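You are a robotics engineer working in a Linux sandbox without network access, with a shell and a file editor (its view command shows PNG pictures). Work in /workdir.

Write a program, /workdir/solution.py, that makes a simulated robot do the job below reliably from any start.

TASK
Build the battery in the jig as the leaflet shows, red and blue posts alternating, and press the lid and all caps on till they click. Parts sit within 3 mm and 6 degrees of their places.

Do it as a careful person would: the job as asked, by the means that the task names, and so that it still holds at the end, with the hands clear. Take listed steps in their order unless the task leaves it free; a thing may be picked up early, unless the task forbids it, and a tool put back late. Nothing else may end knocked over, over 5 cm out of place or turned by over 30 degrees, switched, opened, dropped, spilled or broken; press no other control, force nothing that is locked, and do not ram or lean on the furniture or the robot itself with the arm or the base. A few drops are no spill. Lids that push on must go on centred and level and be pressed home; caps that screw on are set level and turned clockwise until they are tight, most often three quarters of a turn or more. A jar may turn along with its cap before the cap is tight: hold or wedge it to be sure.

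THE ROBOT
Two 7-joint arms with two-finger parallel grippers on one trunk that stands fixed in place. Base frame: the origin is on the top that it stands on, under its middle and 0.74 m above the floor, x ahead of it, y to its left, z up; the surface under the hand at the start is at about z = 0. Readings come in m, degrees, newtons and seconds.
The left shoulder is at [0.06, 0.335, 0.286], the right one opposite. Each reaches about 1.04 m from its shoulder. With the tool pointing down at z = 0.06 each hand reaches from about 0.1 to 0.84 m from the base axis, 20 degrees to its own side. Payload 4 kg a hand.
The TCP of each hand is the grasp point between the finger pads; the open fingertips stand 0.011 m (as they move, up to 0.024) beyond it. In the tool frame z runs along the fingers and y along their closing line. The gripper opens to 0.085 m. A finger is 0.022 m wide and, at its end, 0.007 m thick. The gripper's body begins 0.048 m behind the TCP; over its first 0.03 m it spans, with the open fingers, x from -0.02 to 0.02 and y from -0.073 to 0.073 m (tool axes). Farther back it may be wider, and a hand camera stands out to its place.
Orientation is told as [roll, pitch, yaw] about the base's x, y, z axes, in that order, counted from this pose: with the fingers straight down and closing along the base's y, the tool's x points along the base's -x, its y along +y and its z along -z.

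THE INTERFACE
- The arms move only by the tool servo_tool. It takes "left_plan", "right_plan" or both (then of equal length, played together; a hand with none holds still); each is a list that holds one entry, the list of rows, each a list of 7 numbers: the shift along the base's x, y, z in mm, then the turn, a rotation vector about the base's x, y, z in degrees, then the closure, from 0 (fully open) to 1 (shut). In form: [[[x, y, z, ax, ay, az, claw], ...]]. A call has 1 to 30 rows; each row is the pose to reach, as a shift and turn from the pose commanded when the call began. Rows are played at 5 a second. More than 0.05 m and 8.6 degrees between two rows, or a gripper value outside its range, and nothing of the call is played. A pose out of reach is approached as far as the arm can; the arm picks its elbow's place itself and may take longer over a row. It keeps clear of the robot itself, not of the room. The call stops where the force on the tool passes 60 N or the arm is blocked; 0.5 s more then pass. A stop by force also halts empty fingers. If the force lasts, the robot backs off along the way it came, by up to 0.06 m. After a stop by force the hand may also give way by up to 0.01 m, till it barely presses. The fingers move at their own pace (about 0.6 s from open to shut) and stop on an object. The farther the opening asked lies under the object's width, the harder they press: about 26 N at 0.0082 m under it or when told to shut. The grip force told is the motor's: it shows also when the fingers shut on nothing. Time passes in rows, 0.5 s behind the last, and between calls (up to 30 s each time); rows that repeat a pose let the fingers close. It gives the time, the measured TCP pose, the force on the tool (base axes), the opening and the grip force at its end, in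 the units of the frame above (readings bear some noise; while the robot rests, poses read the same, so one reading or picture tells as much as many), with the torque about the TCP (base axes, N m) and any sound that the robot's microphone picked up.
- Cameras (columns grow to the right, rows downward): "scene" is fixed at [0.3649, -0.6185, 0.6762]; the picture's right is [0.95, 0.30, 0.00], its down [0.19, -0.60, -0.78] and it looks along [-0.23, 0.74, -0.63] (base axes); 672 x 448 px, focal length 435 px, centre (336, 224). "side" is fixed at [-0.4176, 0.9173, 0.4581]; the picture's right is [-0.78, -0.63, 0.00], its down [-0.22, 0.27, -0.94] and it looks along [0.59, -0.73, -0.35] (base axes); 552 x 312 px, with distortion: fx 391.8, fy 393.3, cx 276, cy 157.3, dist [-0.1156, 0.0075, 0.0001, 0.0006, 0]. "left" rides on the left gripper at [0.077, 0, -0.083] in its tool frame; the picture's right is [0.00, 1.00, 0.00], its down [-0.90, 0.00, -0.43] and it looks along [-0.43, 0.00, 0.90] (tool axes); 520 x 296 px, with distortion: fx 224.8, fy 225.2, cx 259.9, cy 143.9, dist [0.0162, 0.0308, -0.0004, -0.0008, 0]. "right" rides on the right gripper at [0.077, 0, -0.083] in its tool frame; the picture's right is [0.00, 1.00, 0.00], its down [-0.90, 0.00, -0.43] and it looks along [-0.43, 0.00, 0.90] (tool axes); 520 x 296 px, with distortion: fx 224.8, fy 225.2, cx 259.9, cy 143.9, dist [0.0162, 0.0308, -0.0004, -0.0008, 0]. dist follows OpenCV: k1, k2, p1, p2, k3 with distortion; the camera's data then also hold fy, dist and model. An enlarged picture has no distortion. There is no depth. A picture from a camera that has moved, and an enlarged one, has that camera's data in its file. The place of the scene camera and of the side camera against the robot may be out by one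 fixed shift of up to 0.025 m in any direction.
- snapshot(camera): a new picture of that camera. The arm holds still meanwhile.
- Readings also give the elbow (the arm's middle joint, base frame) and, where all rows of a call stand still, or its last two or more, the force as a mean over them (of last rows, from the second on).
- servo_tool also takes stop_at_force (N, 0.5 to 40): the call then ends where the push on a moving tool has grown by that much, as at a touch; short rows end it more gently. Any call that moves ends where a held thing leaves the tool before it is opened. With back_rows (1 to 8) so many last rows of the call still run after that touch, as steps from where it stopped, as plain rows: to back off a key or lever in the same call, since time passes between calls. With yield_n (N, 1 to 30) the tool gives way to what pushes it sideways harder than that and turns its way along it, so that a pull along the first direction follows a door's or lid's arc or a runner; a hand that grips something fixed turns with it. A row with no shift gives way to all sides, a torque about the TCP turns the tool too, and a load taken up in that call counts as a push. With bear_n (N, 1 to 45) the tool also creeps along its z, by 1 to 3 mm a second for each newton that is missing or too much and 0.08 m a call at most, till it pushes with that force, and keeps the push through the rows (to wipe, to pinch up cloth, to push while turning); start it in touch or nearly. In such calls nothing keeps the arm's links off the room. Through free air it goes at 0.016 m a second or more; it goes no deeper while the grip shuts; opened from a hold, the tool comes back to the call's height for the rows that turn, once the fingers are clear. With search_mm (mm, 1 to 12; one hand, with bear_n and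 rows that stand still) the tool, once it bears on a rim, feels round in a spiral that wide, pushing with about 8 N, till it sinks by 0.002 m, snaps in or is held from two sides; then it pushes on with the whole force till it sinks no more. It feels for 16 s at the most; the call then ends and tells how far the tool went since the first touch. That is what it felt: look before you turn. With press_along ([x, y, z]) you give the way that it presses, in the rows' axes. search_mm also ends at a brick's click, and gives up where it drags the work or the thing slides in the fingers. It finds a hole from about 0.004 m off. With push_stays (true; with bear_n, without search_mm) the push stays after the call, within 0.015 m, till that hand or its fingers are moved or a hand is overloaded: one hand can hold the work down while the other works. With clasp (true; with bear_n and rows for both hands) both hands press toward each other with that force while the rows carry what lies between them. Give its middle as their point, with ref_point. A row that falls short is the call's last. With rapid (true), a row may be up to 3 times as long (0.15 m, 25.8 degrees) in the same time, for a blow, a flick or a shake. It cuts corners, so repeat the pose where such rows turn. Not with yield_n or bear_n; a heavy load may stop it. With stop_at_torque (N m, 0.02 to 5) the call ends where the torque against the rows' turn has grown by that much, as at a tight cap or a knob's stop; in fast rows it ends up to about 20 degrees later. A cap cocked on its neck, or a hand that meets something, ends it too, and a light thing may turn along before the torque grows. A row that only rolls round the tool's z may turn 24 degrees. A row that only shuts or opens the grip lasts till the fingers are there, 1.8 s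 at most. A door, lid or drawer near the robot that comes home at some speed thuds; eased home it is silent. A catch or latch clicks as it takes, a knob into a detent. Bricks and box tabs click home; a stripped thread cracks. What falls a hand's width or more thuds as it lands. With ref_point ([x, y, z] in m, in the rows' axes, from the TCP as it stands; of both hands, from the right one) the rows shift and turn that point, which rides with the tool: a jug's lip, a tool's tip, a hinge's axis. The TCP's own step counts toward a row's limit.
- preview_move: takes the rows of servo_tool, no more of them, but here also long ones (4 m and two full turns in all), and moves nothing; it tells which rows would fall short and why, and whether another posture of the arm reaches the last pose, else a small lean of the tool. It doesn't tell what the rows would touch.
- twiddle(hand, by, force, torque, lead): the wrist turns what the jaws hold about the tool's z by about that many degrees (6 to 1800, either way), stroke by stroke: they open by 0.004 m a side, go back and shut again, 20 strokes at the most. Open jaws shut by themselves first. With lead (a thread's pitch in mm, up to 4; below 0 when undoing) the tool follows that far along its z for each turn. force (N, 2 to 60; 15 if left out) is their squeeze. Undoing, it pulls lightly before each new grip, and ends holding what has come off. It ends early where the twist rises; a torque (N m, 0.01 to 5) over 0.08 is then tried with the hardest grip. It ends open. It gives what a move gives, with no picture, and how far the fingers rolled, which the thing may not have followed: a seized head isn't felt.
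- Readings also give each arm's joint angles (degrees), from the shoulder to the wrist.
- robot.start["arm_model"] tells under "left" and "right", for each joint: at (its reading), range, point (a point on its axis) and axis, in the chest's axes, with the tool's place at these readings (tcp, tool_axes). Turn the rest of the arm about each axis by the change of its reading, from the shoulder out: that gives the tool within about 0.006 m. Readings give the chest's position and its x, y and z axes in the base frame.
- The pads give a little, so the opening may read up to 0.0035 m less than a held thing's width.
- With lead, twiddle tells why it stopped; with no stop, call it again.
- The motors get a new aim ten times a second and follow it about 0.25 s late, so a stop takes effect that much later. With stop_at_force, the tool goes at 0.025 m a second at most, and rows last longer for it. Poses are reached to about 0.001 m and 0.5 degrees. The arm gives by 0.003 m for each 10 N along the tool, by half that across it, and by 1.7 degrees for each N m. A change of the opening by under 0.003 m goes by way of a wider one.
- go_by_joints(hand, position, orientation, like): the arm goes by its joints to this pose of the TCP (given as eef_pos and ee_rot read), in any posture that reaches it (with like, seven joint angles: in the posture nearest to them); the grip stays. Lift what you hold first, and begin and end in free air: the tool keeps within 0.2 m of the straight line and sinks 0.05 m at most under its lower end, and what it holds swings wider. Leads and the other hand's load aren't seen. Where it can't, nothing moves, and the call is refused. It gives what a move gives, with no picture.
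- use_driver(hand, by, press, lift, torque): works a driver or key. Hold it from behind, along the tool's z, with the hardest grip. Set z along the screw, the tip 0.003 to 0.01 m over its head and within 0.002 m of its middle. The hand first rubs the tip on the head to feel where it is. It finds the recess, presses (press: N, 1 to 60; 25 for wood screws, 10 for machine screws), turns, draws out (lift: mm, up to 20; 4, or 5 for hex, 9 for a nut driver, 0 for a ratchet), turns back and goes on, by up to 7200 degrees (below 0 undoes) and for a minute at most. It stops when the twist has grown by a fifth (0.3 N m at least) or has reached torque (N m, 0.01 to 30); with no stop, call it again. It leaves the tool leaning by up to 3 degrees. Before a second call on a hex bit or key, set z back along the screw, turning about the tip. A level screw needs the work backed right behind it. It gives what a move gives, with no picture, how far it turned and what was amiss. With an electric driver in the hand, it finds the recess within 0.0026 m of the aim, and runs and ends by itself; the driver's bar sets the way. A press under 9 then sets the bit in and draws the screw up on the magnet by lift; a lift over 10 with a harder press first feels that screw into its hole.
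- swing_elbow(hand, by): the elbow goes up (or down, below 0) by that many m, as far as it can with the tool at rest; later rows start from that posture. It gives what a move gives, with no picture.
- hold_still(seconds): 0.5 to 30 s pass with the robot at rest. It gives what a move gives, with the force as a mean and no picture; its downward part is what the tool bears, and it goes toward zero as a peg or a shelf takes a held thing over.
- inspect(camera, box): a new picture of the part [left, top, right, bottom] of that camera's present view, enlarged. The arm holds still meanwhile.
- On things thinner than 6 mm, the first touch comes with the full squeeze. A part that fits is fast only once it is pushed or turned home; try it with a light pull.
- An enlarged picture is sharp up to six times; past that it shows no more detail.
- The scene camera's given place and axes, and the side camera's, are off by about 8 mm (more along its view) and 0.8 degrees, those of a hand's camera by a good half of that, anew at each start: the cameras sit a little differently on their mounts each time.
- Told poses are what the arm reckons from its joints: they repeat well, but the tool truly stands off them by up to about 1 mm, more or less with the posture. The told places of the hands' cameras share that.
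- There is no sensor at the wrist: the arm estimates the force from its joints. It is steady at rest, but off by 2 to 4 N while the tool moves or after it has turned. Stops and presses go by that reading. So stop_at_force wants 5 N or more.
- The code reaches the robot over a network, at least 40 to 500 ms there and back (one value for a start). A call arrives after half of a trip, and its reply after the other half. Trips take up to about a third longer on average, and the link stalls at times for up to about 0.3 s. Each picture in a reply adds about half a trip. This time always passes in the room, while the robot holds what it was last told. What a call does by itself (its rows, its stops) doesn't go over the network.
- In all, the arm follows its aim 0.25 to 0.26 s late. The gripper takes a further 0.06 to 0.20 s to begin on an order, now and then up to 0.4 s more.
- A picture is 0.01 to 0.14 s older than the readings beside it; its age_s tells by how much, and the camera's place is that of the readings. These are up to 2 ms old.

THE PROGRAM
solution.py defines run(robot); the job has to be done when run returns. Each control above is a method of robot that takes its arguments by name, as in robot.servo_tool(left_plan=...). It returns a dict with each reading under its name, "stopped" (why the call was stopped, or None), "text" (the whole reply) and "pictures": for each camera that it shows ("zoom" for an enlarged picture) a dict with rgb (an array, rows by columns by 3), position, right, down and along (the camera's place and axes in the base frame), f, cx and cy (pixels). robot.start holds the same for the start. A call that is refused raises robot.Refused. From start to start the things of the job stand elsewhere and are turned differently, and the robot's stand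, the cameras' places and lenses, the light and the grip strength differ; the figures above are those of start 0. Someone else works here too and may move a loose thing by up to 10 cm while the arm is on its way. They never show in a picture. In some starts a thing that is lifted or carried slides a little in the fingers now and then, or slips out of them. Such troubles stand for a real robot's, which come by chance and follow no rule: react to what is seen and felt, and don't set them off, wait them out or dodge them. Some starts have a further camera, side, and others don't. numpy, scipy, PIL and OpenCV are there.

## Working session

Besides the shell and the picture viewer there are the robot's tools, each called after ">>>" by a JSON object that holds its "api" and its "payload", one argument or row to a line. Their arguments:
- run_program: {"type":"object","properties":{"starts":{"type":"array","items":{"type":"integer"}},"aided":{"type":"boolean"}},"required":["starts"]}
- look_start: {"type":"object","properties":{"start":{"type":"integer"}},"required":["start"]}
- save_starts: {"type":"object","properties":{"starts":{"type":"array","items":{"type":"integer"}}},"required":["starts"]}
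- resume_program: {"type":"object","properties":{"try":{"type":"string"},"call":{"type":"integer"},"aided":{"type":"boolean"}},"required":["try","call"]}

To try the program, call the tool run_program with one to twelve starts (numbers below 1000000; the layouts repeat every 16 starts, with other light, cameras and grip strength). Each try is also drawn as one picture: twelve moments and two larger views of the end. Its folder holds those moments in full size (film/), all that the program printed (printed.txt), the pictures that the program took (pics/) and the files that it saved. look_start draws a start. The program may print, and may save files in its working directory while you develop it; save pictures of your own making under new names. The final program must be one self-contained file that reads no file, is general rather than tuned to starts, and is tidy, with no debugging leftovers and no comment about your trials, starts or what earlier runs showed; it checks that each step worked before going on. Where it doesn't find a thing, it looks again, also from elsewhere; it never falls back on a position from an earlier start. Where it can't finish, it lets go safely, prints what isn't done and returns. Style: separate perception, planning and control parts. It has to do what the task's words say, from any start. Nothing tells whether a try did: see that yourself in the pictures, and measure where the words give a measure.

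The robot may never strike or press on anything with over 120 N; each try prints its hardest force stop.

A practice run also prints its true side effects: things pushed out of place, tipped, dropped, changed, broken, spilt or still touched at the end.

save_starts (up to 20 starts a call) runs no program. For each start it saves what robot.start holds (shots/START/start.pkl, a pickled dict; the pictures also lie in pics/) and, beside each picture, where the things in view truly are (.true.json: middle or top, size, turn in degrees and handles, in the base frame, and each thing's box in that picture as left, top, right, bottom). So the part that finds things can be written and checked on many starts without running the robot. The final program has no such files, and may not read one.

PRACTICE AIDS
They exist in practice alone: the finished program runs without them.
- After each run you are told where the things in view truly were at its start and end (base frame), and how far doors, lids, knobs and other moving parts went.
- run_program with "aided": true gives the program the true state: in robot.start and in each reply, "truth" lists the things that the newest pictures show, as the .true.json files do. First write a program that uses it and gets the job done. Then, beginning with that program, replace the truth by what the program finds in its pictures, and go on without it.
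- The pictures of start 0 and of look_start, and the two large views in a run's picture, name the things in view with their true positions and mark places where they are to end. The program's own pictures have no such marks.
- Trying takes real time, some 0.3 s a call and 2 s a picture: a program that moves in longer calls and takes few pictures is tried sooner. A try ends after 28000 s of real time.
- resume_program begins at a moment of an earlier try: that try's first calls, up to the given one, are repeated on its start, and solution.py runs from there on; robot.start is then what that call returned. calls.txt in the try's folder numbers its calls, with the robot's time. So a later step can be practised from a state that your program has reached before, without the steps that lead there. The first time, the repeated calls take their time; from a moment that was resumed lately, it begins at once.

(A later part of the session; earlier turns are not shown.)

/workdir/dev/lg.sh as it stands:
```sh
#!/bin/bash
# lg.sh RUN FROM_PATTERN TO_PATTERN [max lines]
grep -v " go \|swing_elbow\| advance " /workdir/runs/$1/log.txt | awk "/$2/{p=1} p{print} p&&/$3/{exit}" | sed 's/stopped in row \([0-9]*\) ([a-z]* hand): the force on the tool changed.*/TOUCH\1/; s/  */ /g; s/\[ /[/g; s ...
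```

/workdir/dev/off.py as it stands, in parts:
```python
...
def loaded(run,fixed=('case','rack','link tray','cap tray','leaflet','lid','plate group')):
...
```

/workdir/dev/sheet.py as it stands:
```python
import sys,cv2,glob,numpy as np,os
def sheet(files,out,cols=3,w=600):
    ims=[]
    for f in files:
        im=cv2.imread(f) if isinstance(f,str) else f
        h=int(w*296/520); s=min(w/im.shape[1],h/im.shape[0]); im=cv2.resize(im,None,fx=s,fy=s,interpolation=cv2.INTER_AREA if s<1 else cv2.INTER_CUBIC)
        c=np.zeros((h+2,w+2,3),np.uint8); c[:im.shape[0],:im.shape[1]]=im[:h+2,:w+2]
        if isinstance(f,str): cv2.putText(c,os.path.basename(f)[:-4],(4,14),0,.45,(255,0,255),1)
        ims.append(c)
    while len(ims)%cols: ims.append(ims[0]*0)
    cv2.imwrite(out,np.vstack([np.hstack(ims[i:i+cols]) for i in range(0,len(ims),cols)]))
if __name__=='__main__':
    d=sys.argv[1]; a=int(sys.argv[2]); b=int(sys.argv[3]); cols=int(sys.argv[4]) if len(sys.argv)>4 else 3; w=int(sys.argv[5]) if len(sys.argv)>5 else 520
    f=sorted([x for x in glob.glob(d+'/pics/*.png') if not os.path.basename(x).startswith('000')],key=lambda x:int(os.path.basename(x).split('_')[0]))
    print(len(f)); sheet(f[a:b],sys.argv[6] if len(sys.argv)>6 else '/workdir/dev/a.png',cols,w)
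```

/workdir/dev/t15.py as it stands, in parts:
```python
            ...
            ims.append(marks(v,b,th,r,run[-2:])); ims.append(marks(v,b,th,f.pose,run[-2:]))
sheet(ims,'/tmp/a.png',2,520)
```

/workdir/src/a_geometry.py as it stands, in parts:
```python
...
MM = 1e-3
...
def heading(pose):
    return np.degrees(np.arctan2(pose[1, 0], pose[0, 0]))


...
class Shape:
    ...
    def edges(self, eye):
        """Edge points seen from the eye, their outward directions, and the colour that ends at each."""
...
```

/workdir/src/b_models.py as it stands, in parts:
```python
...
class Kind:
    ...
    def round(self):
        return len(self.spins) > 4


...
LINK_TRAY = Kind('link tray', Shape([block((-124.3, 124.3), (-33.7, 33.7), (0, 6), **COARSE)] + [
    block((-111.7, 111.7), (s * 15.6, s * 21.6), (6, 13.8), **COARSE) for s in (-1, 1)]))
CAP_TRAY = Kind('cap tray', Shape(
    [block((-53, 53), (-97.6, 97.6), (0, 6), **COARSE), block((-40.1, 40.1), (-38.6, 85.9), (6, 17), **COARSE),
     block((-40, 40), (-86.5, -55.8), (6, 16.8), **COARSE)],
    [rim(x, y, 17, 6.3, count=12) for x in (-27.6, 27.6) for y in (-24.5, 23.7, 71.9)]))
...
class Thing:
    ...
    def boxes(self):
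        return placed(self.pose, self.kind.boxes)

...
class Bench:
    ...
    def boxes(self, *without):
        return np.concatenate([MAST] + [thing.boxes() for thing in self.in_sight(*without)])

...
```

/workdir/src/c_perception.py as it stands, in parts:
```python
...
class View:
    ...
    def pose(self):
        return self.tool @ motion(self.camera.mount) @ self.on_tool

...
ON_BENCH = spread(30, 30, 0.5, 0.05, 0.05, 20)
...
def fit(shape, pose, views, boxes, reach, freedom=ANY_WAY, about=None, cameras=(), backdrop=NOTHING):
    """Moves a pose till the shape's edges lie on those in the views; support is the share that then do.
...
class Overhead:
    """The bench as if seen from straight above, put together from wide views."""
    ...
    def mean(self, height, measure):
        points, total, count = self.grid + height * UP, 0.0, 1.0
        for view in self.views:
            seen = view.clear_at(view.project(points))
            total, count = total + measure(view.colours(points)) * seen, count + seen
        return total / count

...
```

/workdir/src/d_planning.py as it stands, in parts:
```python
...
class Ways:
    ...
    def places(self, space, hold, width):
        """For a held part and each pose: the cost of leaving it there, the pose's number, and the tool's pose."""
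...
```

>>> {"api": "run_program", "payload": {
  "starts": [16,22,29,31,33,34,37,42]
}}

```text
start 16: the program ran to its end; ended at 1224 s after 532 calls; force stops 0; side effects: none; picture: runs/024_start16/film.png
truly, at the start (base frame, m): plate group middle [0.17, 0.61, 0.05], turned -90.0 degrees; plate group middle [0.17, 0.562, 0.05], turned -90.0 degrees; plate group middle [0.17, 0.514, 0.05], turned -90.0 degrees; plate group middle [0.17, 0.466, 0.05], turned -90.0 degrees; plate group middle [0.17, 0.418, 0.05], turned -90.0 degrees; plate group middle [0.17, 0.37, 0.05], turned -90.0 degrees; cell link middle [0.304, 0.122, 0.005], turned 37.0 degrees; cell link middle [0.307, -0.021, 0.005], turned -125.0 degrees; cell link middle [0.047, 0.212, 0.005], turned -150.0 degrees; cell link middle [0.05, 0.097, 0.005], turned -166.0 degrees; cell link middle [0.166, 0.032, 0.017], turned 108.0 degrees; battery lid middle [0.314, -0.179, 0.02], turned -76.0 degrees; vent cap middle [0.008, 0.154, 0.011], turned 88.0 degrees; vent cap middle [0.161, -0.302, 0.011], turned 94.0 degrees; vent cap middle [-0.008, -0.127, 0.011], turned 141.0 degrees; vent cap middle [0.366, 0.043, 0.011], turned 80.0 degrees
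truly, at the end (base frame, m): plate group middle [0.2, 0.261, 0.055], turned -90.0 degrees; plate group middle [0.2, 0.213, 0.055], turned -90.0 degrees; plate group middle [0.2, 0.163, 0.055], turned -90.0 degrees; plate group middle [0.201, 0.237, 0.055], turned 90.0 degrees; plate group middle [0.201, 0.188, 0.055], turned 90.0 degrees; plate group middle [0.2, 0.138, 0.055], turned 90.0 degrees; cell link middle [0.222, 0.2, 0.091], turned 90.0 degrees; cell link middle [0.223, 0.152, 0.091], turned -90.0 degrees; cell link middle [0.222, 0.249, 0.091], turned 89.0 degrees; cell link middle [0.178, 0.176, 0.091], turned 90.0 degrees; cell link middle [0.178, 0.225, 0.091], turned -90.0 degrees; battery lid middle [0.2, 0.201, 0.097], turned -90.0 degrees; vent cap middle [0.206, 0.238, 0.118], turned 70.0 degrees; vent cap middle [0.206, 0.14, 0.118], turned -27.0 degrees; vent cap middle [0.206, 0.164, 0.118], turned 99.0 degrees; vent cap middle [0.206, 0.213, 0.118], turned 109.0 degrees
plate group in cell 6: the part does not show in the fingers as it should
The battery is built.

start 22: the program ran to its end; ended at 851 s after 456 calls; force stops 0; side effects: none; picture: runs/024_start22/film.png
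truly, at the start (base frame, m): plate group middle [0.17, 0.21, 0.05], turned -90.0 degrees; plate group middle [0.17, 0.162, 0.05], turned -90.0 degrees; plate group middle [0.17, 0.114, 0.05], turned -90.0 degrees; plate group middle [0.17, 0.066, 0.05], turned -90.0 degrees; plate group middle [0.17, 0.018, 0.05], turned -90.0 degrees; plate group middle [0.17, -0.03, 0.05], turned -90.0 degrees; cell link middle [0.32, -0.31, 0.005], turned 168.0 degrees; cell link middle [0.164, -0.426, 0.005], turned 155.0 degrees; cell link middle [0.074, -0.141, 0.005], turned -59.0 degrees; cell link middle [0.317, -0.2, 0.005], turned -122.0 degrees; cell link middle [0.042, -0.246, 0.005], turned -94.0 degrees; battery lid middle [0.334, -0.56, 0.02], turned -68.0 degrees; vent cap middle [0.026, -0.171, 0.011], turned 165.0 degrees; vent cap middle [0.203, -0.631, 0.011], turned 95.0 degrees; vent cap middle [0.139, -0.684, 0.011], turned -153.0 degrees; vent cap middle [0.027, -0.627, 0.011], turned 14.0 degrees
truly, at the end (base frame, m): plate group middle [0.199, -0.261, 0.055], turned 90.0 degrees; plate group middle [0.2, -0.212, 0.055], turned 90.0 degrees; plate group middle [0.2, -0.163, 0.055], turned 90.0 degrees; plate group middle [0.2, -0.237, 0.055], turned -90.0 degrees; plate group middle [0.2, -0.187, 0.055], turned -90.0 degrees; plate group middle [0.2, -0.138, 0.055], turned -90.0 degrees; cell link middle [0.222, -0.2, 0.091], turned 90.0 degrees; cell link middle [0.178, -0.225, 0.091], turned 89.0 degrees; cell link middle [0.223, -0.151, 0.091], turned -90.0 degrees; cell link middle [0.222, -0.249, 0.091], turned -90.0 degrees; cell link middle [0.177, -0.174, 0.091], turned -90.0 degrees; battery lid middle [0.2, -0.2, 0.097], turned -90.0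 degrees; vent cap middle [0.206, -0.139, 0.118], turned -169.0 degrees; vent cap middle [0.206, -0.188, 0.118], turned 141.0 degrees; vent cap middle [0.206, -0.212, 0.118], turned 89.0 degrees; vent cap middle [0.206, -0.261, 0.118], turned 59.0 degrees
The battery is built.

start 29: the program ran to its end; ended at 1224 s after 536 calls; force stops 0; side effects: none; picture: runs/024_start29/film.png
truly, at the start (base frame, m): plate group middle [0.17, 0.31, 0.05], turned -90.0 degrees; plate group middle [0.17, 0.262, 0.05], turned -90.0 degrees; plate group middle [0.17, 0.214, 0.05], turned -90.0 degrees; plate group middle [0.17, 0.166, 0.05], turned -90.0 degrees; plate group middle [0.17, 0.118, 0.05], turned -90.0 degrees; plate group middle [0.17, 0.07, 0.05], turned -90.0 degrees; cell link middle [0.295, -0.335, 0.005], turned 68.0 degrees; cell link middle [0.078, -0.14, 0.005], turned 63.0 degrees; cell link middle [0.219, 0.019, 0.01], turned -45.0 degrees; cell link middle [0.022, -0.145, 0.005], turned -113.0 degrees; cell link middle [0.302, 0.06, 0.005], turned -51.0 degrees; battery lid middle [0.392, -0.447, 0.02], turned 19.0 degrees; vent cap middle [0.237, -0.362, 0.011], turned -156.0 degrees; vent cap middle [0.135, -0.274, 0.017], turned 97.0 degrees; vent cap middle [0.022, -0.4, 0.011], turned -32.0 degrees; vent cap middle [0.266, -0.47, 0.011], turned 129.0 degrees
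truly, at the end (base frame, m): plate group middle [0.201, -0.161, 0.055], turned 90.0 degrees; plate group middle [0.201, -0.113, 0.055], turned 90.0 degrees; plate group middle [0.201, -0.064, 0.055], turned 90.0 degrees; plate group middle [0.201, -0.138, 0.055], turned -90.0 degrees; plate group middle [0.201, -0.088, 0.055], turned -90.0 degrees; plate group middle [0.201, -0.039, 0.055], turned -90.0 degrees; cell link middle [0.223, -0.1, 0.091], turned 90.0 degrees; cell link middle [0.179, -0.077, 0.091], turned 90.0 degrees; cell link middle [0.223, -0.149, 0.091], turned -90.0 degrees; cell link middle [0.224, -0.053, 0.091], turned -89.0 degrees; battery lid middle [0.2, -0.101, 0.097], turned -90.0 degrees; vent cap middle [0.206, -0.04, 0.118], turned -148.0 degrees; vent cap middle [0.206, -0.138, 0.118], turned 118.0 degrees; vent cap middle [0.206, -0.162, 0.118], turned -99.0 degrees; vent cap middle [0.206, -0.113, 0.118], turned -145.0 degrees; vent cap middle [0.206, -0.064, 0.118], turned 34.0 degrees
plate group in cell 1: a plate group has slipped out of the fingers
vent cap of cell 6: a vent cap has slipped out of the fingers
blue terminal cap: a blue terminal cap has slipped out of the fingers
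The battery is built.

start 31: the program ran to its end; ended at 1288 s after 588 calls; force stops 0; side effects: none; picture: runs/024_start31/film.png
truly, at the start (base frame, m): plate group middle [0.17, 0.21, 0.05], turned -90.0 degrees; plate group middle [0.17, 0.162, 0.05], turned -90.0 degrees; plate group middle [0.17, 0.114, 0.05], turned -90.0 degrees; plate group middle [0.17, 0.066, 0.05], turned -90.0 degrees; plate group middle [0.17, 0.018, 0.05], turned -90.0 degrees; plate group middle [0.17, -0.03, 0.05], turned -90.0 degrees; cell link middle [0.295, -0.075, 0.005], turned -63.0 degrees; cell link middle [0.359, -0.356, 0.005], turned -142.0 degrees; cell link middle [0.317, -0.258, 0.005], turned 42.0 degrees; cell link middle [0.024, -0.185, 0.005], turned -3.0 degrees; cell link middle [0.07, -0.126, 0.005], turned -156.0 degrees; battery lid middle [0.24, -0.516, 0.02], turned 102.0 degrees; vent cap middle [0.031, -0.611, 0.011], turned -172.0 degrees; vent cap middle [0.146, -0.417, 0.014], turned 73.0 degrees; vent cap middle [0.211, -0.721, 0.011], turned 19.0 degrees; vent cap middle [0.354, -0.526, 0.011], turned -106.0 degrees
truly, at the end (base frame, m): plate group middle [0.199, -0.261, 0.055], turned 90.0 degrees; plate group middle [0.199, -0.212, 0.055], turned 89.0 degrees; plate group middle [0.2, -0.163, 0.055], turned 90.0 degrees; plate group middle [0.201, -0.237, 0.055], turned -90.0 degrees; plate group middle [0.201, -0.187, 0.055], turned -90.0 degrees; plate group middle [0.2, -0.139, 0.055], turned -90.0 degrees; cell link middle [0.178, -0.175, 0.091], turned -90.0 degrees; cell link middle [0.221, -0.151, 0.091], turned 90.0 degrees; cell link middle [0.222, -0.2, 0.091], turned 90.0 degrees; cell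 link middle [0.178, -0.225, 0.091], turned -91.0 degrees; battery lid middle [0.2, -0.2, 0.097], turned -90.0 degrees; vent cap middle [0.206, -0.212, 0.118], turned -77.0 degrees; vent cap middle [0.206, -0.261, 0.118], turned -45.0 degrees; vent cap middle [0.206, -0.163, 0.118], turned 95.0 degrees; vent cap middle [0.206, -0.139, 0.118], turned -79.0 degrees; vent cap middle [0.206, -0.188, 0.118], turned 95.0 degrees
plate group in cell 6: the part came down on something
plate group in cell 6: the part came down on something
cell link 3-4: a cell link has gone
lid: a lid has slipped out of the fingers
vent cap of cell 6: a vent cap has slipped out of the fingers
The battery is built.

start 33: the program ran to its end; ended at 1418 s after 638 calls; force stops 0; side effects: none; picture: runs/024_start33/film.png
truly, at the start (base frame, m): plate group middle [0.17, 0.41, 0.05], turned -90.0 degrees; plate group middle [0.17, 0.362, 0.05], turned -90.0 degrees; plate group middle [0.17, 0.314, 0.05], turned -90.0 degrees; plate group middle [0.17, 0.266, 0.05], turned -90.0 degrees; plate group middle [0.17, 0.218, 0.05], turned -90.0 degrees; plate group middle [0.17, 0.17, 0.05], turned -90.0 degrees; cell link middle [0.286, -0.135, 0.012], turned -90.0 degrees; cell link middle [0.169, -0.219, 0.005], turned -176.0 degrees; cell link middle [0.479, -0.245, 0.005], turned 63.0 degrees; cell link middle [0.197, -0.311, 0.005], turned 133.0 degrees; cell link middle [0.058, -0.093, 0.005], turned 15.0 degrees; battery lid middle [0.27, -0.335, 0.02], turned -90.0 degrees; vent cap middle [0.163, -0.132, 0.014], turned -86.0 degrees; vent cap middle [0.112, -0.235, 0.011], turned -117.0 degrees; vent cap middle [0.031, -0.463, 0.011], turned 153.0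 degrees; vent cap middle [0.197, -0.255, 0.011], turned 175.0 degrees
truly, at the end (base frame, m): plate group middle [0.2, 0.037, 0.055], turned 90.0 degrees; plate group middle [0.199, -0.062, 0.055], turned 90.0 degrees; plate group middle [0.2, -0.012, 0.055], turned 89.0 degrees; plate group middle [0.2, -0.036, 0.055], turned -90.0 degrees; plate group middle [0.2, 0.062, 0.055], turned -90.0 degrees; cell link middle [0.222, -0.048, 0.091], turned -90.0 degrees; cell link middle [0.178, -0.024, 0.091], turned 90.0 degrees; cell link middle [0.221, 0.0, 0.091], turned 90.0 degrees; cell link middle [0.222, 0.049, 0.091], turned 90.0 degrees; cell link middle [0.178, 0.025, 0.091], turned 90.0 degrees; battery lid middle [0.2, 0.0, 0.097], turned -90.0 degrees; vent cap middle [0.206, -0.061, 0.118], turned -69.0 degrees; vent cap middle [0.206, 0.013, 0.118], turned 145.0 degrees; vent cap middle [0.206, -0.036, 0.118], turned 64.0 degrees; vent cap middle [0.206, 0.062, 0.118], turned -172.0 degrees; vent cap middle [0.206, 0.037, 0.118], turned 70.0 degrees
plate group in cell 1: a plate group has slipped out of the fingers
plate group in cell 4: a plate group has slipped out of the fingers
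plate group in cell 6: a plate group has slipped out of the fingers
cell link 2-3: a cell link is not where it was
vent cap of cell 6: the left arm was held up: out of reach
red terminal cap: a red terminal cap has slipped out of the fingers
The battery is built.

start 34: the program ran to its end; ended at 1658 s after 615 calls; force stops 0; side effects: none; picture: runs/024_start34/film.png
truly, at the start (base frame, m): plate group middle [0.17, 0.56, 0.05], turned -90.0 degrees; plate group middle [0.17, 0.512, 0.05], turned -90.0 degrees; plate group middle [0.17, 0.464, 0.05], turned -90.0 degrees; plate group middle [0.17, 0.416, 0.05], turned -90.0 degrees; plate group middle [0.17, 0.368, 0.05], turned -90.0 degrees; plate group middle [0.17, 0.32, 0.05], turned -90.0 degrees; cell link middle [0.09, 0.103, 0.005], turned 57.0 degrees; cell link middle [0.008, -0.261, 0.005], turned 2.0 degrees; cell link middle [0.223, 0.03, 0.005], turned 164.0 degrees; cell link middle [0.31, -0.283, 0.005], turned -173.0 degrees; cell link middle [0.058, 0.245, 0.005], turned 164.0 degrees; battery lid middle [0.289, -0.154, 0.02], turned -87.0 degrees; vent cap middle [0.201, -0.13, 0.009], turned -89.0 degrees; vent cap middle [0.128, 0.003, 0.017], turned -15.0 degrees; vent cap middle [0.098, 0.046, 0.011], turned -139.0 degrees; vent cap middle [0.313, 0.114, 0.011], turned 100.0 degrees
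truly, at the end (base frame, m): plate group middle [0.201, 0.212, 0.055], turned -90.0 degrees; plate group middle [0.201, 0.162, 0.055], turned -90.0 degrees; plate group middle [0.2, 0.114, 0.055], turned -90.0 degrees; plate group middle [0.201, 0.187, 0.055], turned 90.0 degrees; plate group middle [0.201, 0.138, 0.055], turned 90.0 degrees; plate group middle [0.201, 0.09, 0.055], turned 90.0 degrees; cell link middle [0.222, 0.15, 0.091], turned 90.0 degrees; cell link middle [0.223, 0.102, 0.091], turned 90.0 degrees; cell link middle [0.223, 0.201, 0.091], turned -90.0 degrees; cell link middle [0.178, 0.126, 0.091], turned 91.0 degrees; battery lid middle [0.201, 0.151, 0.097], turned -90.0 degrees; vent cap middle [0.207, 0.114, 0.118], turned -88.0 degrees; vent cap middle [0.207, 0.212, 0.118], turned -26.0 degrees; vent cap middle [0.207, 0.188, 0.118], turned -163.0 degrees; vent cap middle [0.207, 0.09, 0.118], turned 46.0 degrees; vent cap middle [0.207, 0.139, 0.118], turned -35.0 degrees
plate group in cell 5: a plate group has slipped out of the fingers
vent cap of cell 1: a vent cap has slipped out of the fingers
vent cap of cell 6: a vent cap is not where it was
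The battery is built.

start 37: the program ran to its end; ended at 1821 s after 739 calls; force stops 0; side effects: none; picture: runs/024_start37/film.png
truly, at the start (base frame, m): plate group middle [0.17, 0.31, 0.05], turned -90.0 degrees; plate group middle [0.17, 0.262, 0.05], turned -90.0 degrees; plate group middle [0.17, 0.214, 0.05], turned -90.0 degrees; plate group middle [0.17, 0.166, 0.05], turned -90.0 degrees; plate group middle [0.17, 0.118, 0.05], turned -90.0 degrees; plate group middle [0.17, 0.07, 0.05], turned -90.0 degrees; cell link middle [0.272, -0.439, 0.005], turned 88.0 degrees; cell link middle [0.064, -0.154, 0.005], turned -82.0 degrees; cell link middle [0.037, -0.587, 0.005], turned -106.0 degrees; cell link middle [0.216, -0.47, 0.005], turned -54.0 degrees; cell link middle [0.225, -0.353, 0.005], turned 59.0 degrees; battery lid middle [0.408, -0.42, 0.02], turned 88.0 degrees; vent cap middle [0.072, -0.019, 0.011], turned 26.0 degrees; vent cap middle [0.329, -0.192, 0.011], turned -107.0 degrees; vent cap middle [0.335, -0.148, 0.011], turned -19.0 degrees; vent cap middle [0.389, -0.277, 0.011], turned 56.0 degrees
truly, at the end (base frame, m): plate group middle [0.2, -0.112, 0.055], turned 90.0 degrees; plate group middle [0.2, -0.064, 0.055], turned 90.0 degrees; plate group middle [0.2, -0.138, 0.055], turned -90.0 degrees; plate group middle [0.2, -0.089, 0.055], turned -90.0 degrees; plate group middle [0.2, -0.161, 0.055], turned 90.0 degrees; plate group middle [0.2, -0.04, 0.055], turned -90.0 degrees; cell link middle [0.222, -0.149, 0.091], turned 89.0 degrees; cell link middle [0.222, -0.1, 0.091], turned -90.0 degrees; cell link middle [0.177, -0.125, 0.091], turned 89.0 degrees; cell link middle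 [0.177, -0.076, 0.091], turned 90.0 degrees; cell link middle [0.222, -0.052, 0.091], turned 90.0 degrees; battery lid middle [0.2, -0.101, 0.098], turned -90.0 degrees; vent cap middle [0.205, -0.161, 0.12], turned -75.0 degrees; vent cap middle [0.206, -0.088, 0.119], turned -114.0 degrees; vent cap middle [0.206, -0.064, 0.119], turned 5.0 degrees; vent cap middle [0.206, -0.039, 0.118], turned 117.0 degrees
plate group in cell 3: a plate group has slipped out of the fingers
plate group in cell 2: a plate group has slipped out of the fingers
plate group in cell 6: the fingers did not close as planned
cell link 2-3: a cell link has slipped out of the fingers
cell link 2-3: a cell link has slipped out of the fingers
vent cap of cell 5: a vent cap has slipped out of the fingers
red terminal cap: the fingers met something on their way to the part
red terminal cap: the fingers met something on their way to the part
red terminal cap: the fingers met something on their way to the part
red terminal cap: the fingers met something on their way to the part
red terminal cap: the fingers met something on their way to the part
red terminal cap: the fingers did not close as planned
red terminal cap: the fingers met something on their way to the part
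red terminal cap: the fingers met something on their way to the part
red terminal cap: the fingers met something on their way to the part
red terminal cap: the fingers met something on their way to the part
red terminal cap: the fingers met something on their way to the part
red terminal cap: the fingers met something on their way to the part
red terminal cap: the fingers met something on their way to the part
red terminal cap: the fingers did not close as planned
red terminal cap: the fingers met something on their way to the part
red terminal cap: the fingers met something on their way to the part
red terminal cap: the fingers met something on their way to the part
red terminal cap: the fingers did not close as planned
red terminal cap: the fingers met something on their way to the part
red terminal cap: the fingers met something on their way to the part
red terminal cap: the fingers did not close as planned
red terminal cap: the fingers met something on their way to the part
red terminal cap: the fingers did not close as planned
red terminal cap: the fingers met something on their way to the part
red terminal cap: the fingers met something on their way to the part
red terminal cap: the fingers met something on their way to the part
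red terminal cap: the fingers met something on their way to the part
red terminal cap: the fingers met something on their way to the part
red terminal cap: the fingers met something on their way to the part
red terminal cap: the fingers met something on their way to the part
Stopped: the red terminal cap does not go in.
Not done: red terminal cap, blue terminal cap.

start 42: the program ran to its end; ended at 1073 s after 532 calls; force stops 0; side effects: none; picture: runs/024_start42/film.png
truly, at the start (base frame, m): plate group middle [0.17, 0.21, 0.05], turned -90.0 degrees; plate group middle [0.17, 0.162, 0.05], turned -90.0 degrees; plate group middle [0.17, 0.114, 0.05], turned -90.0 degrees; plate group middle [0.17, 0.066, 0.05], turned -90.0 degrees; plate group middle [0.17, 0.018, 0.05], turned -90.0 degrees; plate group middle [0.17, -0.03, 0.05], turned -90.0 degrees; cell link middle [0.31, -0.273, 0.005], turned -35.0 degrees; cell link middle [0.178, -0.083, 0.01], turned 83.0 degrees; cell link middle [0.241, -0.483, 0.005], turned -132.0 degrees; cell link middle [0.012, -0.63, 0.005], turned -28.0 degrees; cell link middle [0.014, -0.164, 0.005], turned 144.0 degrees; battery lid middle [0.274, -0.669, 0.02], turned 88.0 degrees; vent cap middle [0.095, -0.196, 0.011], turned 13.0 degrees; vent cap middle [0.232, -0.55, 0.011], turned -139.0 degrees; vent cap middle [0.089, -0.267, 0.011], turned 98.0 degrees; vent cap middle [0.322, -0.324, 0.011], turned -34.0 degrees
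truly, at the end (base frame, m): plate group middle [0.199, -0.26, 0.055], turned 90.0 degrees; plate group middle [0.199, -0.212, 0.055], turned 90.0 degrees; plate group middle [0.199, -0.163, 0.055], turned 90.0 degrees; plate group middle [0.199, -0.236, 0.055], turned -90.0 degrees; plate group middle [0.2, -0.187, 0.055], turned -90.0 degrees; plate group middle [0.2, -0.138, 0.055], turned -90.0 degrees; cell link middle [0.222, -0.15, 0.091], turned -90.0 degrees; cell link middle [0.178, -0.225, 0.091], turned -90.0 degrees; cell link middle [0.178, -0.176, 0.091], turned 90.0 degrees; cell link middle [0.222, -0.2, 0.091], turned 90.0 degrees; battery lid middle [0.2, -0.2, 0.097], turned -90.0 degrees; vent cap middle [0.206, -0.163, 0.118], turned 66.0 degrees; vent cap middle [0.206, -0.212, 0.118], turned -55.0 degrees; vent cap middle [0.206, -0.261, 0.118], turned 92.0 degrees; vent cap middle [0.206, -0.139, 0.118], turned -41.0 degrees; vent cap middle [0.206, -0.188, 0.118], turned 176.0 degrees
cell link 5-6: a cell link has slipped out of the fingers
lid: a lid has slipped out of the fingers
vent cap of cell 6: a vent cap has been slid out of a corner
vent cap of cell 6: a vent cap has been slid out of a corner
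The battery is built.
```

```bash
cd /workdir; W=165 bash dev/lg.sh 024_start37 "DONE vent cap of cell 6" "XXX" 24; grep "add red\|find_small red" runs/024_start37/log.txt; W=165 bash dev/lg.sh 024_start37 "DONE cell link 4-5" "DONE vent cap of cell 1" 24; for s in 16 22 29 31 33 34 37 42; do echo $s $(grep -o "heard: [a-z, ]*\| press [a-z]*" runs/024_start$s/log.txt | sed 's/heard: //' | tr '\n' '|'); done
```

```text
1267s #563 fill DONE vent cap of cell 6 clicks 7 cpu 5.5
1267s #563 take left red terminal cap [144.3 -279.7 13.5 yaw -29.0 tilt 0.0] w 19 lean 15 in tool [-0.4 -0. 19.2]
1281s #567 refit red terminal cap sup 0.88 [144.0 -279.6 13.5 yaw -29.0 tilt 0.1] moved [-0.3 0.1 0. ] [-0.1 -0.1 0. ] 
1285s #568 reply [0.1501, -0.2822, 0.0363] F [2.5, -2.2, -1.1] w 0.0312 TOUCH13
1285s #568 TROUBLE the fingers met something on their way to the part 
1286s #569 take left red terminal cap [144.0 -279.6 13.5 yaw -29.0 tilt 0.0] w 19 lean 15 in tool [-0.4 0. 19.2]
1289s #571 refit red terminal cap sup 0.96 [143.8 -279.8 13.5 yaw -29.0 tilt 0.1] moved [-0.3 -0.2 0. ] [-0. -0.1 0. ] 
1293s #572 reply [0.151, -0.2781, 0.0396] F [-0.4, 0.6, 1.0] w 0.0281 TOUCH13
1293s #572 TROUBLE the fingers met something on their way to the part 
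1295s #573 take left red terminal cap [143.8 -279.8 13.5 yaw -29.0 tilt 0.0] w 19 lean 30 in tool [-7.2 -0. 19.4]
1309s #578 refit red terminal cap sup 0.96 [143.8 -279.8 13.9 yaw -29.0 tilt 0.0] moved [-0. 0.1 0.3] [-0. 0. -0.] 
1313s #579 TROUBLE the fingers met something on their way to the part 
1314s #580 take left red terminal cap [143.8 -279.8 13.9 yaw -29.0 tilt 0.0] w 19 lean 30 in tool [0.8 0. 21.9]
1318s #582 refit red terminal cap sup 0.98 [143.9 -279.9 14.1 yaw -29.0 tilt 0.1] moved [0.1 -0.2 0.2] [-0. 0.1 -0. ] 
1321s #583 reply [0.1589, -0.2762, 0.0396] F [-3.1, -0.5, 0.6] w 0.0312 TOUCH12
1321s #583 TROUBLE the fingers met something on their way to the part 
1323s #584 take left red terminal cap [143.9 -279.9 14.1 yaw -29.0 tilt 0.0] w 19 lean 45 in tool [-6.9 0. 19.6]
1326s #586 refit red terminal cap sup 0.97 [143.7 -279.6 14.2 yaw -29.0 tilt 0.1] moved [-0.2 0.4 0.1] [0. 0.1 0. ] 
1330s #587 reply [0.1559, -0.2796, 0.0382] F [-2.8, 1.3, -1.0] w 0.0312 TOUCH12
1330s #587 TROUBLE the fingers met something on their way to the part 
1331s #588 take left red terminal cap [143.7 -279.6 14.2 yaw -29.0 tilt 0.0] w 19 lean 30 in tool [7.3 0. 19.4]
1340s #591 refit red terminal cap sup 0.95 [143.9 -279.6 14.0 yaw -29.0 tilt 0.1] moved [0.3 -0.1 -0.2] [-0.1 -0.1 0. ] 
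1349s #593 set_fingers 0.0 -> 25.2 F [0.0, -6.9, 1.2] 
1351s #594 set_fingers 31.0 -> 30.7 F [-1.0, -0.6, 1.0] 
189s #116 find_small red [ 144. -279.   13.] views [60, 69, 75] red terminal cap [144.3 -279.7 13.5 yaw -29.0 tilt 0.6] 0.91 cpu 0.7
189s #116 add red terminal cap [144.3 -279.7 13.5 yaw -29.0 tilt 0.0] 
915s #410 fill DONE cell link 4-5 clicks 0 cpu 0.8
915s #410 take right lid [408.1 -421.7 0.0 yaw 177.8 tilt 0.0] w 28 lean 0 in tool [0. -6. 53.2]
923s #413 refit lid sup 0.94 [407.8 -418.9 -0.4 yaw 177.9 tilt 0.1] moved [-0.3 2.7 -0.4] [-0. 0.1 -0.1] 
928s #415 set_fingers 0.0 -> 28.1 F [0.6, 0.5, 0.9] 
930s #416 put right seat [200.2 -100.7 77.4 yaw -0.1 tilt 0.0] lean 0
939s #419 refit held lid sup 0.95 [201.2 -99.7 104.7 yaw -0.3 tilt 0.4] moved [0.9 1. -4.7] [-0.2 0.3 -0. ] 
939s #420 refit case sup 0.00 NONE moved [0. 0. 0.] [0. -0. 0.] 
944s #422 reply [0.2063, -0.101, 0.1367] F [1.2, -1.8, -0.2] w 0.0281 TOUCH7
944s #422 lower off [0.9 0.2 1. ] 
949s #423 reply [0.2063, -0.1011, 0.1339] F [-0.1, 1.9, 0.4] w 0.0281 TOUCH19
950s #424 reply [0.2055, -0.1015, 0.1326] F [-0.8, 1.3, -0.5] w 0.0377 heard: snap
950s #424 set_fingers 37.1 -> 37.7 F [-0.8, 1.3, -0.5] 
952s #426 refit lid sup 0.95 [201.0 -101.2 77.3 yaw -0.3 tilt 0.1] moved [0.8 -0.5 1.8] [0.1 0.1 0.1] 
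952s #426 fill DONE lid clicks 1 cpu 1.0
952s #426 take right vent cap [389.8 -277.7 11.0 yaw 28.9 tilt 0.0] w 18 lean 0 in tool [0. 0. 25.2]
961s #428 refit vent cap sup 1.00 [389.4 -277.5 11.1 yaw 28.9 tilt 0.0] moved [-0.4 0.2 0.1] [0. 0. -0.] 
966s #430 set_fingers 0.0 -> 18.0 F [0.6, 0.2, 0.1] 
969s #431 put right seat [207.3 -39.7 117.1 yaw 89.7 tilt 0.0] lean 0
973s #433 refit held vent cap sup 0.90 [207.4 -40.2 151.8 yaw 89.8 tilt 0.7] moved [1.1 -0.5 0.8] [0.3 0.7 0. ] 
973s #434 refit lid sup 0.96 [200.4 -101.8 77.7 yaw -0.4 tilt 0.0] moved [-0.5 -0.6 0.3] [-0. -0. 0.1] 
978s #436 reply [0.2064, -0.0385, 0.1463] F [0.5, -0.5, 1.6] w 0.018 TOUCH5
978s #436 lower off [0.4 0.4 4.2] 
981s #437 reply [0.2065, -0.0378, 0.1438] F [2.1, 1.8, -0.3] w 0.018 heard: snap | TOUCH13
983s #438 set_fingers 27.0 -> 26.4 F [-1.3, 0.7, -1.3] 
16 snap |snap |snap |snap |snap |snap |snap |snap |snap |
22 snap |snap |snap |snap |snap |snap |snap |snap |snap |
29 snap |snap |snap |snap |snap |snap |thud |snap |snap |thud |snap |
31 snap |snap |snap |snap |snap |snap |thud |snap |snap |snap, pop |snap|
33 thud |snap |snap |snap |snap | press vent|snap |snap |snap |snap|snap |
34 snap |snap |snap |snap |snap |snap |snap |snap |snap |
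37 thud |thud |snap|snap |snap |snap |snap |thud |snap |snap |
42 snap |snap |snap |snap |snap |snap |snap |snap |snap |
```

View /workdir/runs/024_start37/film.png

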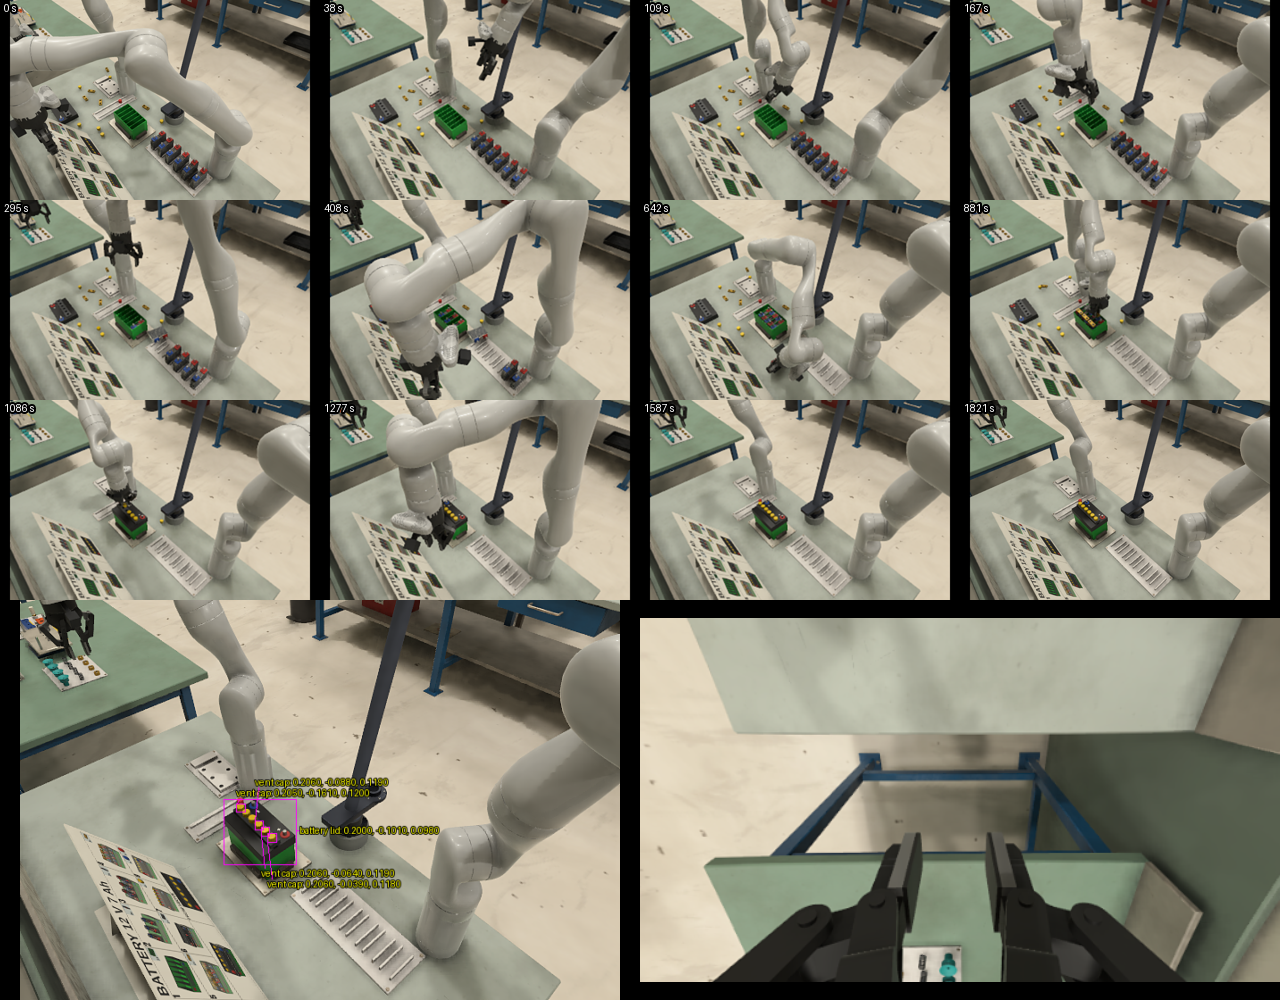

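```bash
cd /workdir && for r in runs/019_* runs/021_* runs/024_*; do echo $r $(grep -o "add [a-z]* tray.*tilt\|add case.*tilt" $r/log.txt | sed 's/add //; s/ tilt//'); done; cat > dev/t17.py <<'E'
import sys; sys.path.insert(0,'dev')
from off import *
for run in sys.argv[1:]:
    V,pilot,bench=loaded(run,('case','leaflet','lid','plate group')); W=[v for v in V.values() if v.wide and v.n<60]
    for kind in (LINK_TRAY,CAP_TRAY):
        ps=Overhead(W).places(kind.shape)
        fs=[fit(kind.shape,p,W,bench.boxes(),6*MM,ON_BENCH) for p in ps]
        print(run,kind.name,len(W)); 
        for p,f in zip(ps,fs): print('   ',(p[:2,3]*1e3).round(),round(heading(p)),(f.pose[:2,3]*1e3).round(),round(heading(f.pose)),round(f.support,2))
    o=Overhead(W); im=np.stack([o.mean(.006,lambda rgb:rgb[...,c]) for c in (2,1,0)],-1).clip(0,255).astype(np.uint8); e=(abs(o.edges(.014))*400).clip(0,255).astype(np.uint8)
    cv2.imwrite('/tmp/a.png',cv2.resize(np.vstack([im,np.dstack([e]*3)]),None,fx=2,fy=2))
E
python3 dev/t17.py 024_start37
```

```text
runs/019_start17 case [201.4 -0.0 0.9 yaw 0.0 link tray [181.6 -175.9 -0.7 yaw 0.1 cap tray [120.6 -340.2 -0.5 yaw -0.1
runs/019_start18 case [199.6 150.4 -0.3 yaw -0.1 link tray [179.6 -25.3 -0.5 yaw 0.0 cap tray [119.1 -190.6 -0.2 yaw -0.2
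runs/019_start21 case [200.3 -100.0 0.4 yaw 0.1 link tray [180.0 -275.2 -1.0 yaw 0.0 cap tray [120.2 -439.9 -0.6 yaw -0.0
runs/019_start26 case [200.0 -199.2 -0.2 yaw 0.1 link tray [179.9 -374.8 -1.3 yaw -0.0 cap tray [120.2 -539.9 -1.0 yaw 0.0
runs/021_start19 case [201.0 -100.0 -0.1 yaw -0.1 link tray [180.4 -275.0 -1.3 yaw -0.2 cap tray [119.8 -439.6 -0.8 yaw -0.2
runs/021_start20 case [200.8 198.8 -0.2 yaw 0.0 link tray [181.1 23.2 -0.8 yaw 0.0 cap tray [120.7 -141.3 0.2 yaw -0.3
runs/021_start23 case [200.3 -199.1 -0.3 yaw 0.2 link tray [180.7 -374.6 -1.4 yaw -179.9 cap tray [121.3 -539.7 -1.0 yaw 0.0
runs/021_start24 case [200.7 199.3 -0.3 yaw -0.1 link tray [180.5 24.1 -0.8 yaw -0.1 cap tray [120.1 -140.1 0.0 yaw -0.3
runs/021_start25 case [200.9 -99.2 -0.0 yaw -0.1 link tray [180.3 -274.5 -1.3 yaw -0.2 cap tray [119.7 -438.8 -0.7 yaw -0.3
runs/021_start27 case [200.3 199.6 -0.2 yaw -0.1 link tray [180.1 24.4 -0.8 yaw -0.1 cap tray [119.3 -140.8 -0.0 yaw -0.3
runs/021_start28 case [200.2 -199.4 -0.2 yaw 0.2 link tray [180.6 -374.9 -1.3 yaw 0.2 cap tray [121.3 -540.1 -1.1 yaw 0.2
runs/021_start30 case [200.7 -99.9 0.1 yaw -0.0 link tray [180.7 -275.9 -1.7 yaw -0.0 cap tray [119.7 -441.0 -1.1 yaw -0.2
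runs/024_start16 case [200.2 200.0 -0.5 yaw -0.1 link tray [180.1 24.3 -0.7 yaw 179.9 cap tray [119.4 -140.1 0.0 yaw -0.3
runs/024_start22 case [200.0 -199.5 -0.2 yaw 0.2 link tray [180.5 -375.2 -1.3 yaw 0.2 cap tray [121.3 -540.5 -1.0 yaw 0.1
runs/024_start29 case [201.6 -99.7 0.0 yaw 0.2 link tray [182.0 -275.4 -1.3 yaw 0.1 cap tray [121.8 -440.5 -0.9 yaw 0.0
runs/024_start31 case [200.5 -199.7 0.1 yaw 0.1 link tray [180.6 -375.0 -1.1 yaw -180.0 cap tray [120.9 -539.8 -1.0 yaw -0.1
runs/024_start33 case [201.1 0.4 0.9 yaw 0.0 link tray [181.2 -174.9 -0.7 yaw 0.0 cap tray [120.6 -339.4 -0.6 yaw -0.0
runs/024_start34 case [200.0 150.4 0.1 yaw -0.2 link tray [179.3 -24.8 -0.4 yaw 179.9 cap tray [119.1 -189.3 0.3 yaw -0.4
runs/024_start37 case [200.3 -99.7 -0.1 yaw -0.0 link tray [419.1 -91.7 0.2 yaw -92.6 cap tray [120.0 -440.0 -0.5 yaw -0.0
runs/024_start42 case [200.5 -200.2 -0.0 yaw 0.0 link tray [180.4 -375.6 -1.2 yaw -180.0 cap tray [120.5 -540.7 -0.9 yaw -0.0
024_start37 link tray 18
    [ 180. -276.] 0 [ 180. -276.] 0 0.7
    [ 180. -276.] 180 [ 180. -276.] 180 0.7
    [516. 351.] 94 [517. 347.] 94 0.55
    [516. 351.] -85 [517. 347.] -86 0.55
    [513. 387.] 93 [514. 389.] 94 0.55
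    [513. 387.] -87 [514. 389.] -86 0.55
    [414. -60.] 90 [418. -56.] 88 0.49
    [414. -60.] -90 [418. -56.] -92 0.49
024_start37 cap tray 18
    [ 120. -441.] 0 [ 119. -440.] 0 0.77
    [ 120. -393.] 180 [ 119. -393.] 180 0.7
    [603. 375.] -176 [601. 376.] -176 0.56
    [ 411. -429.] -4 [ 413. -428.] -2 0.61
    [ 204. -111.] 4 [ 204. -109.] 3 0.64
    [ 195. -111.] -173 [ 197. -112.] -172 0.57
    [ 171. -150.] -90 [ 171. -151.] -90 0.5
    [ 216. -150.] 90 [ 217. -151.] 90 0.46
```

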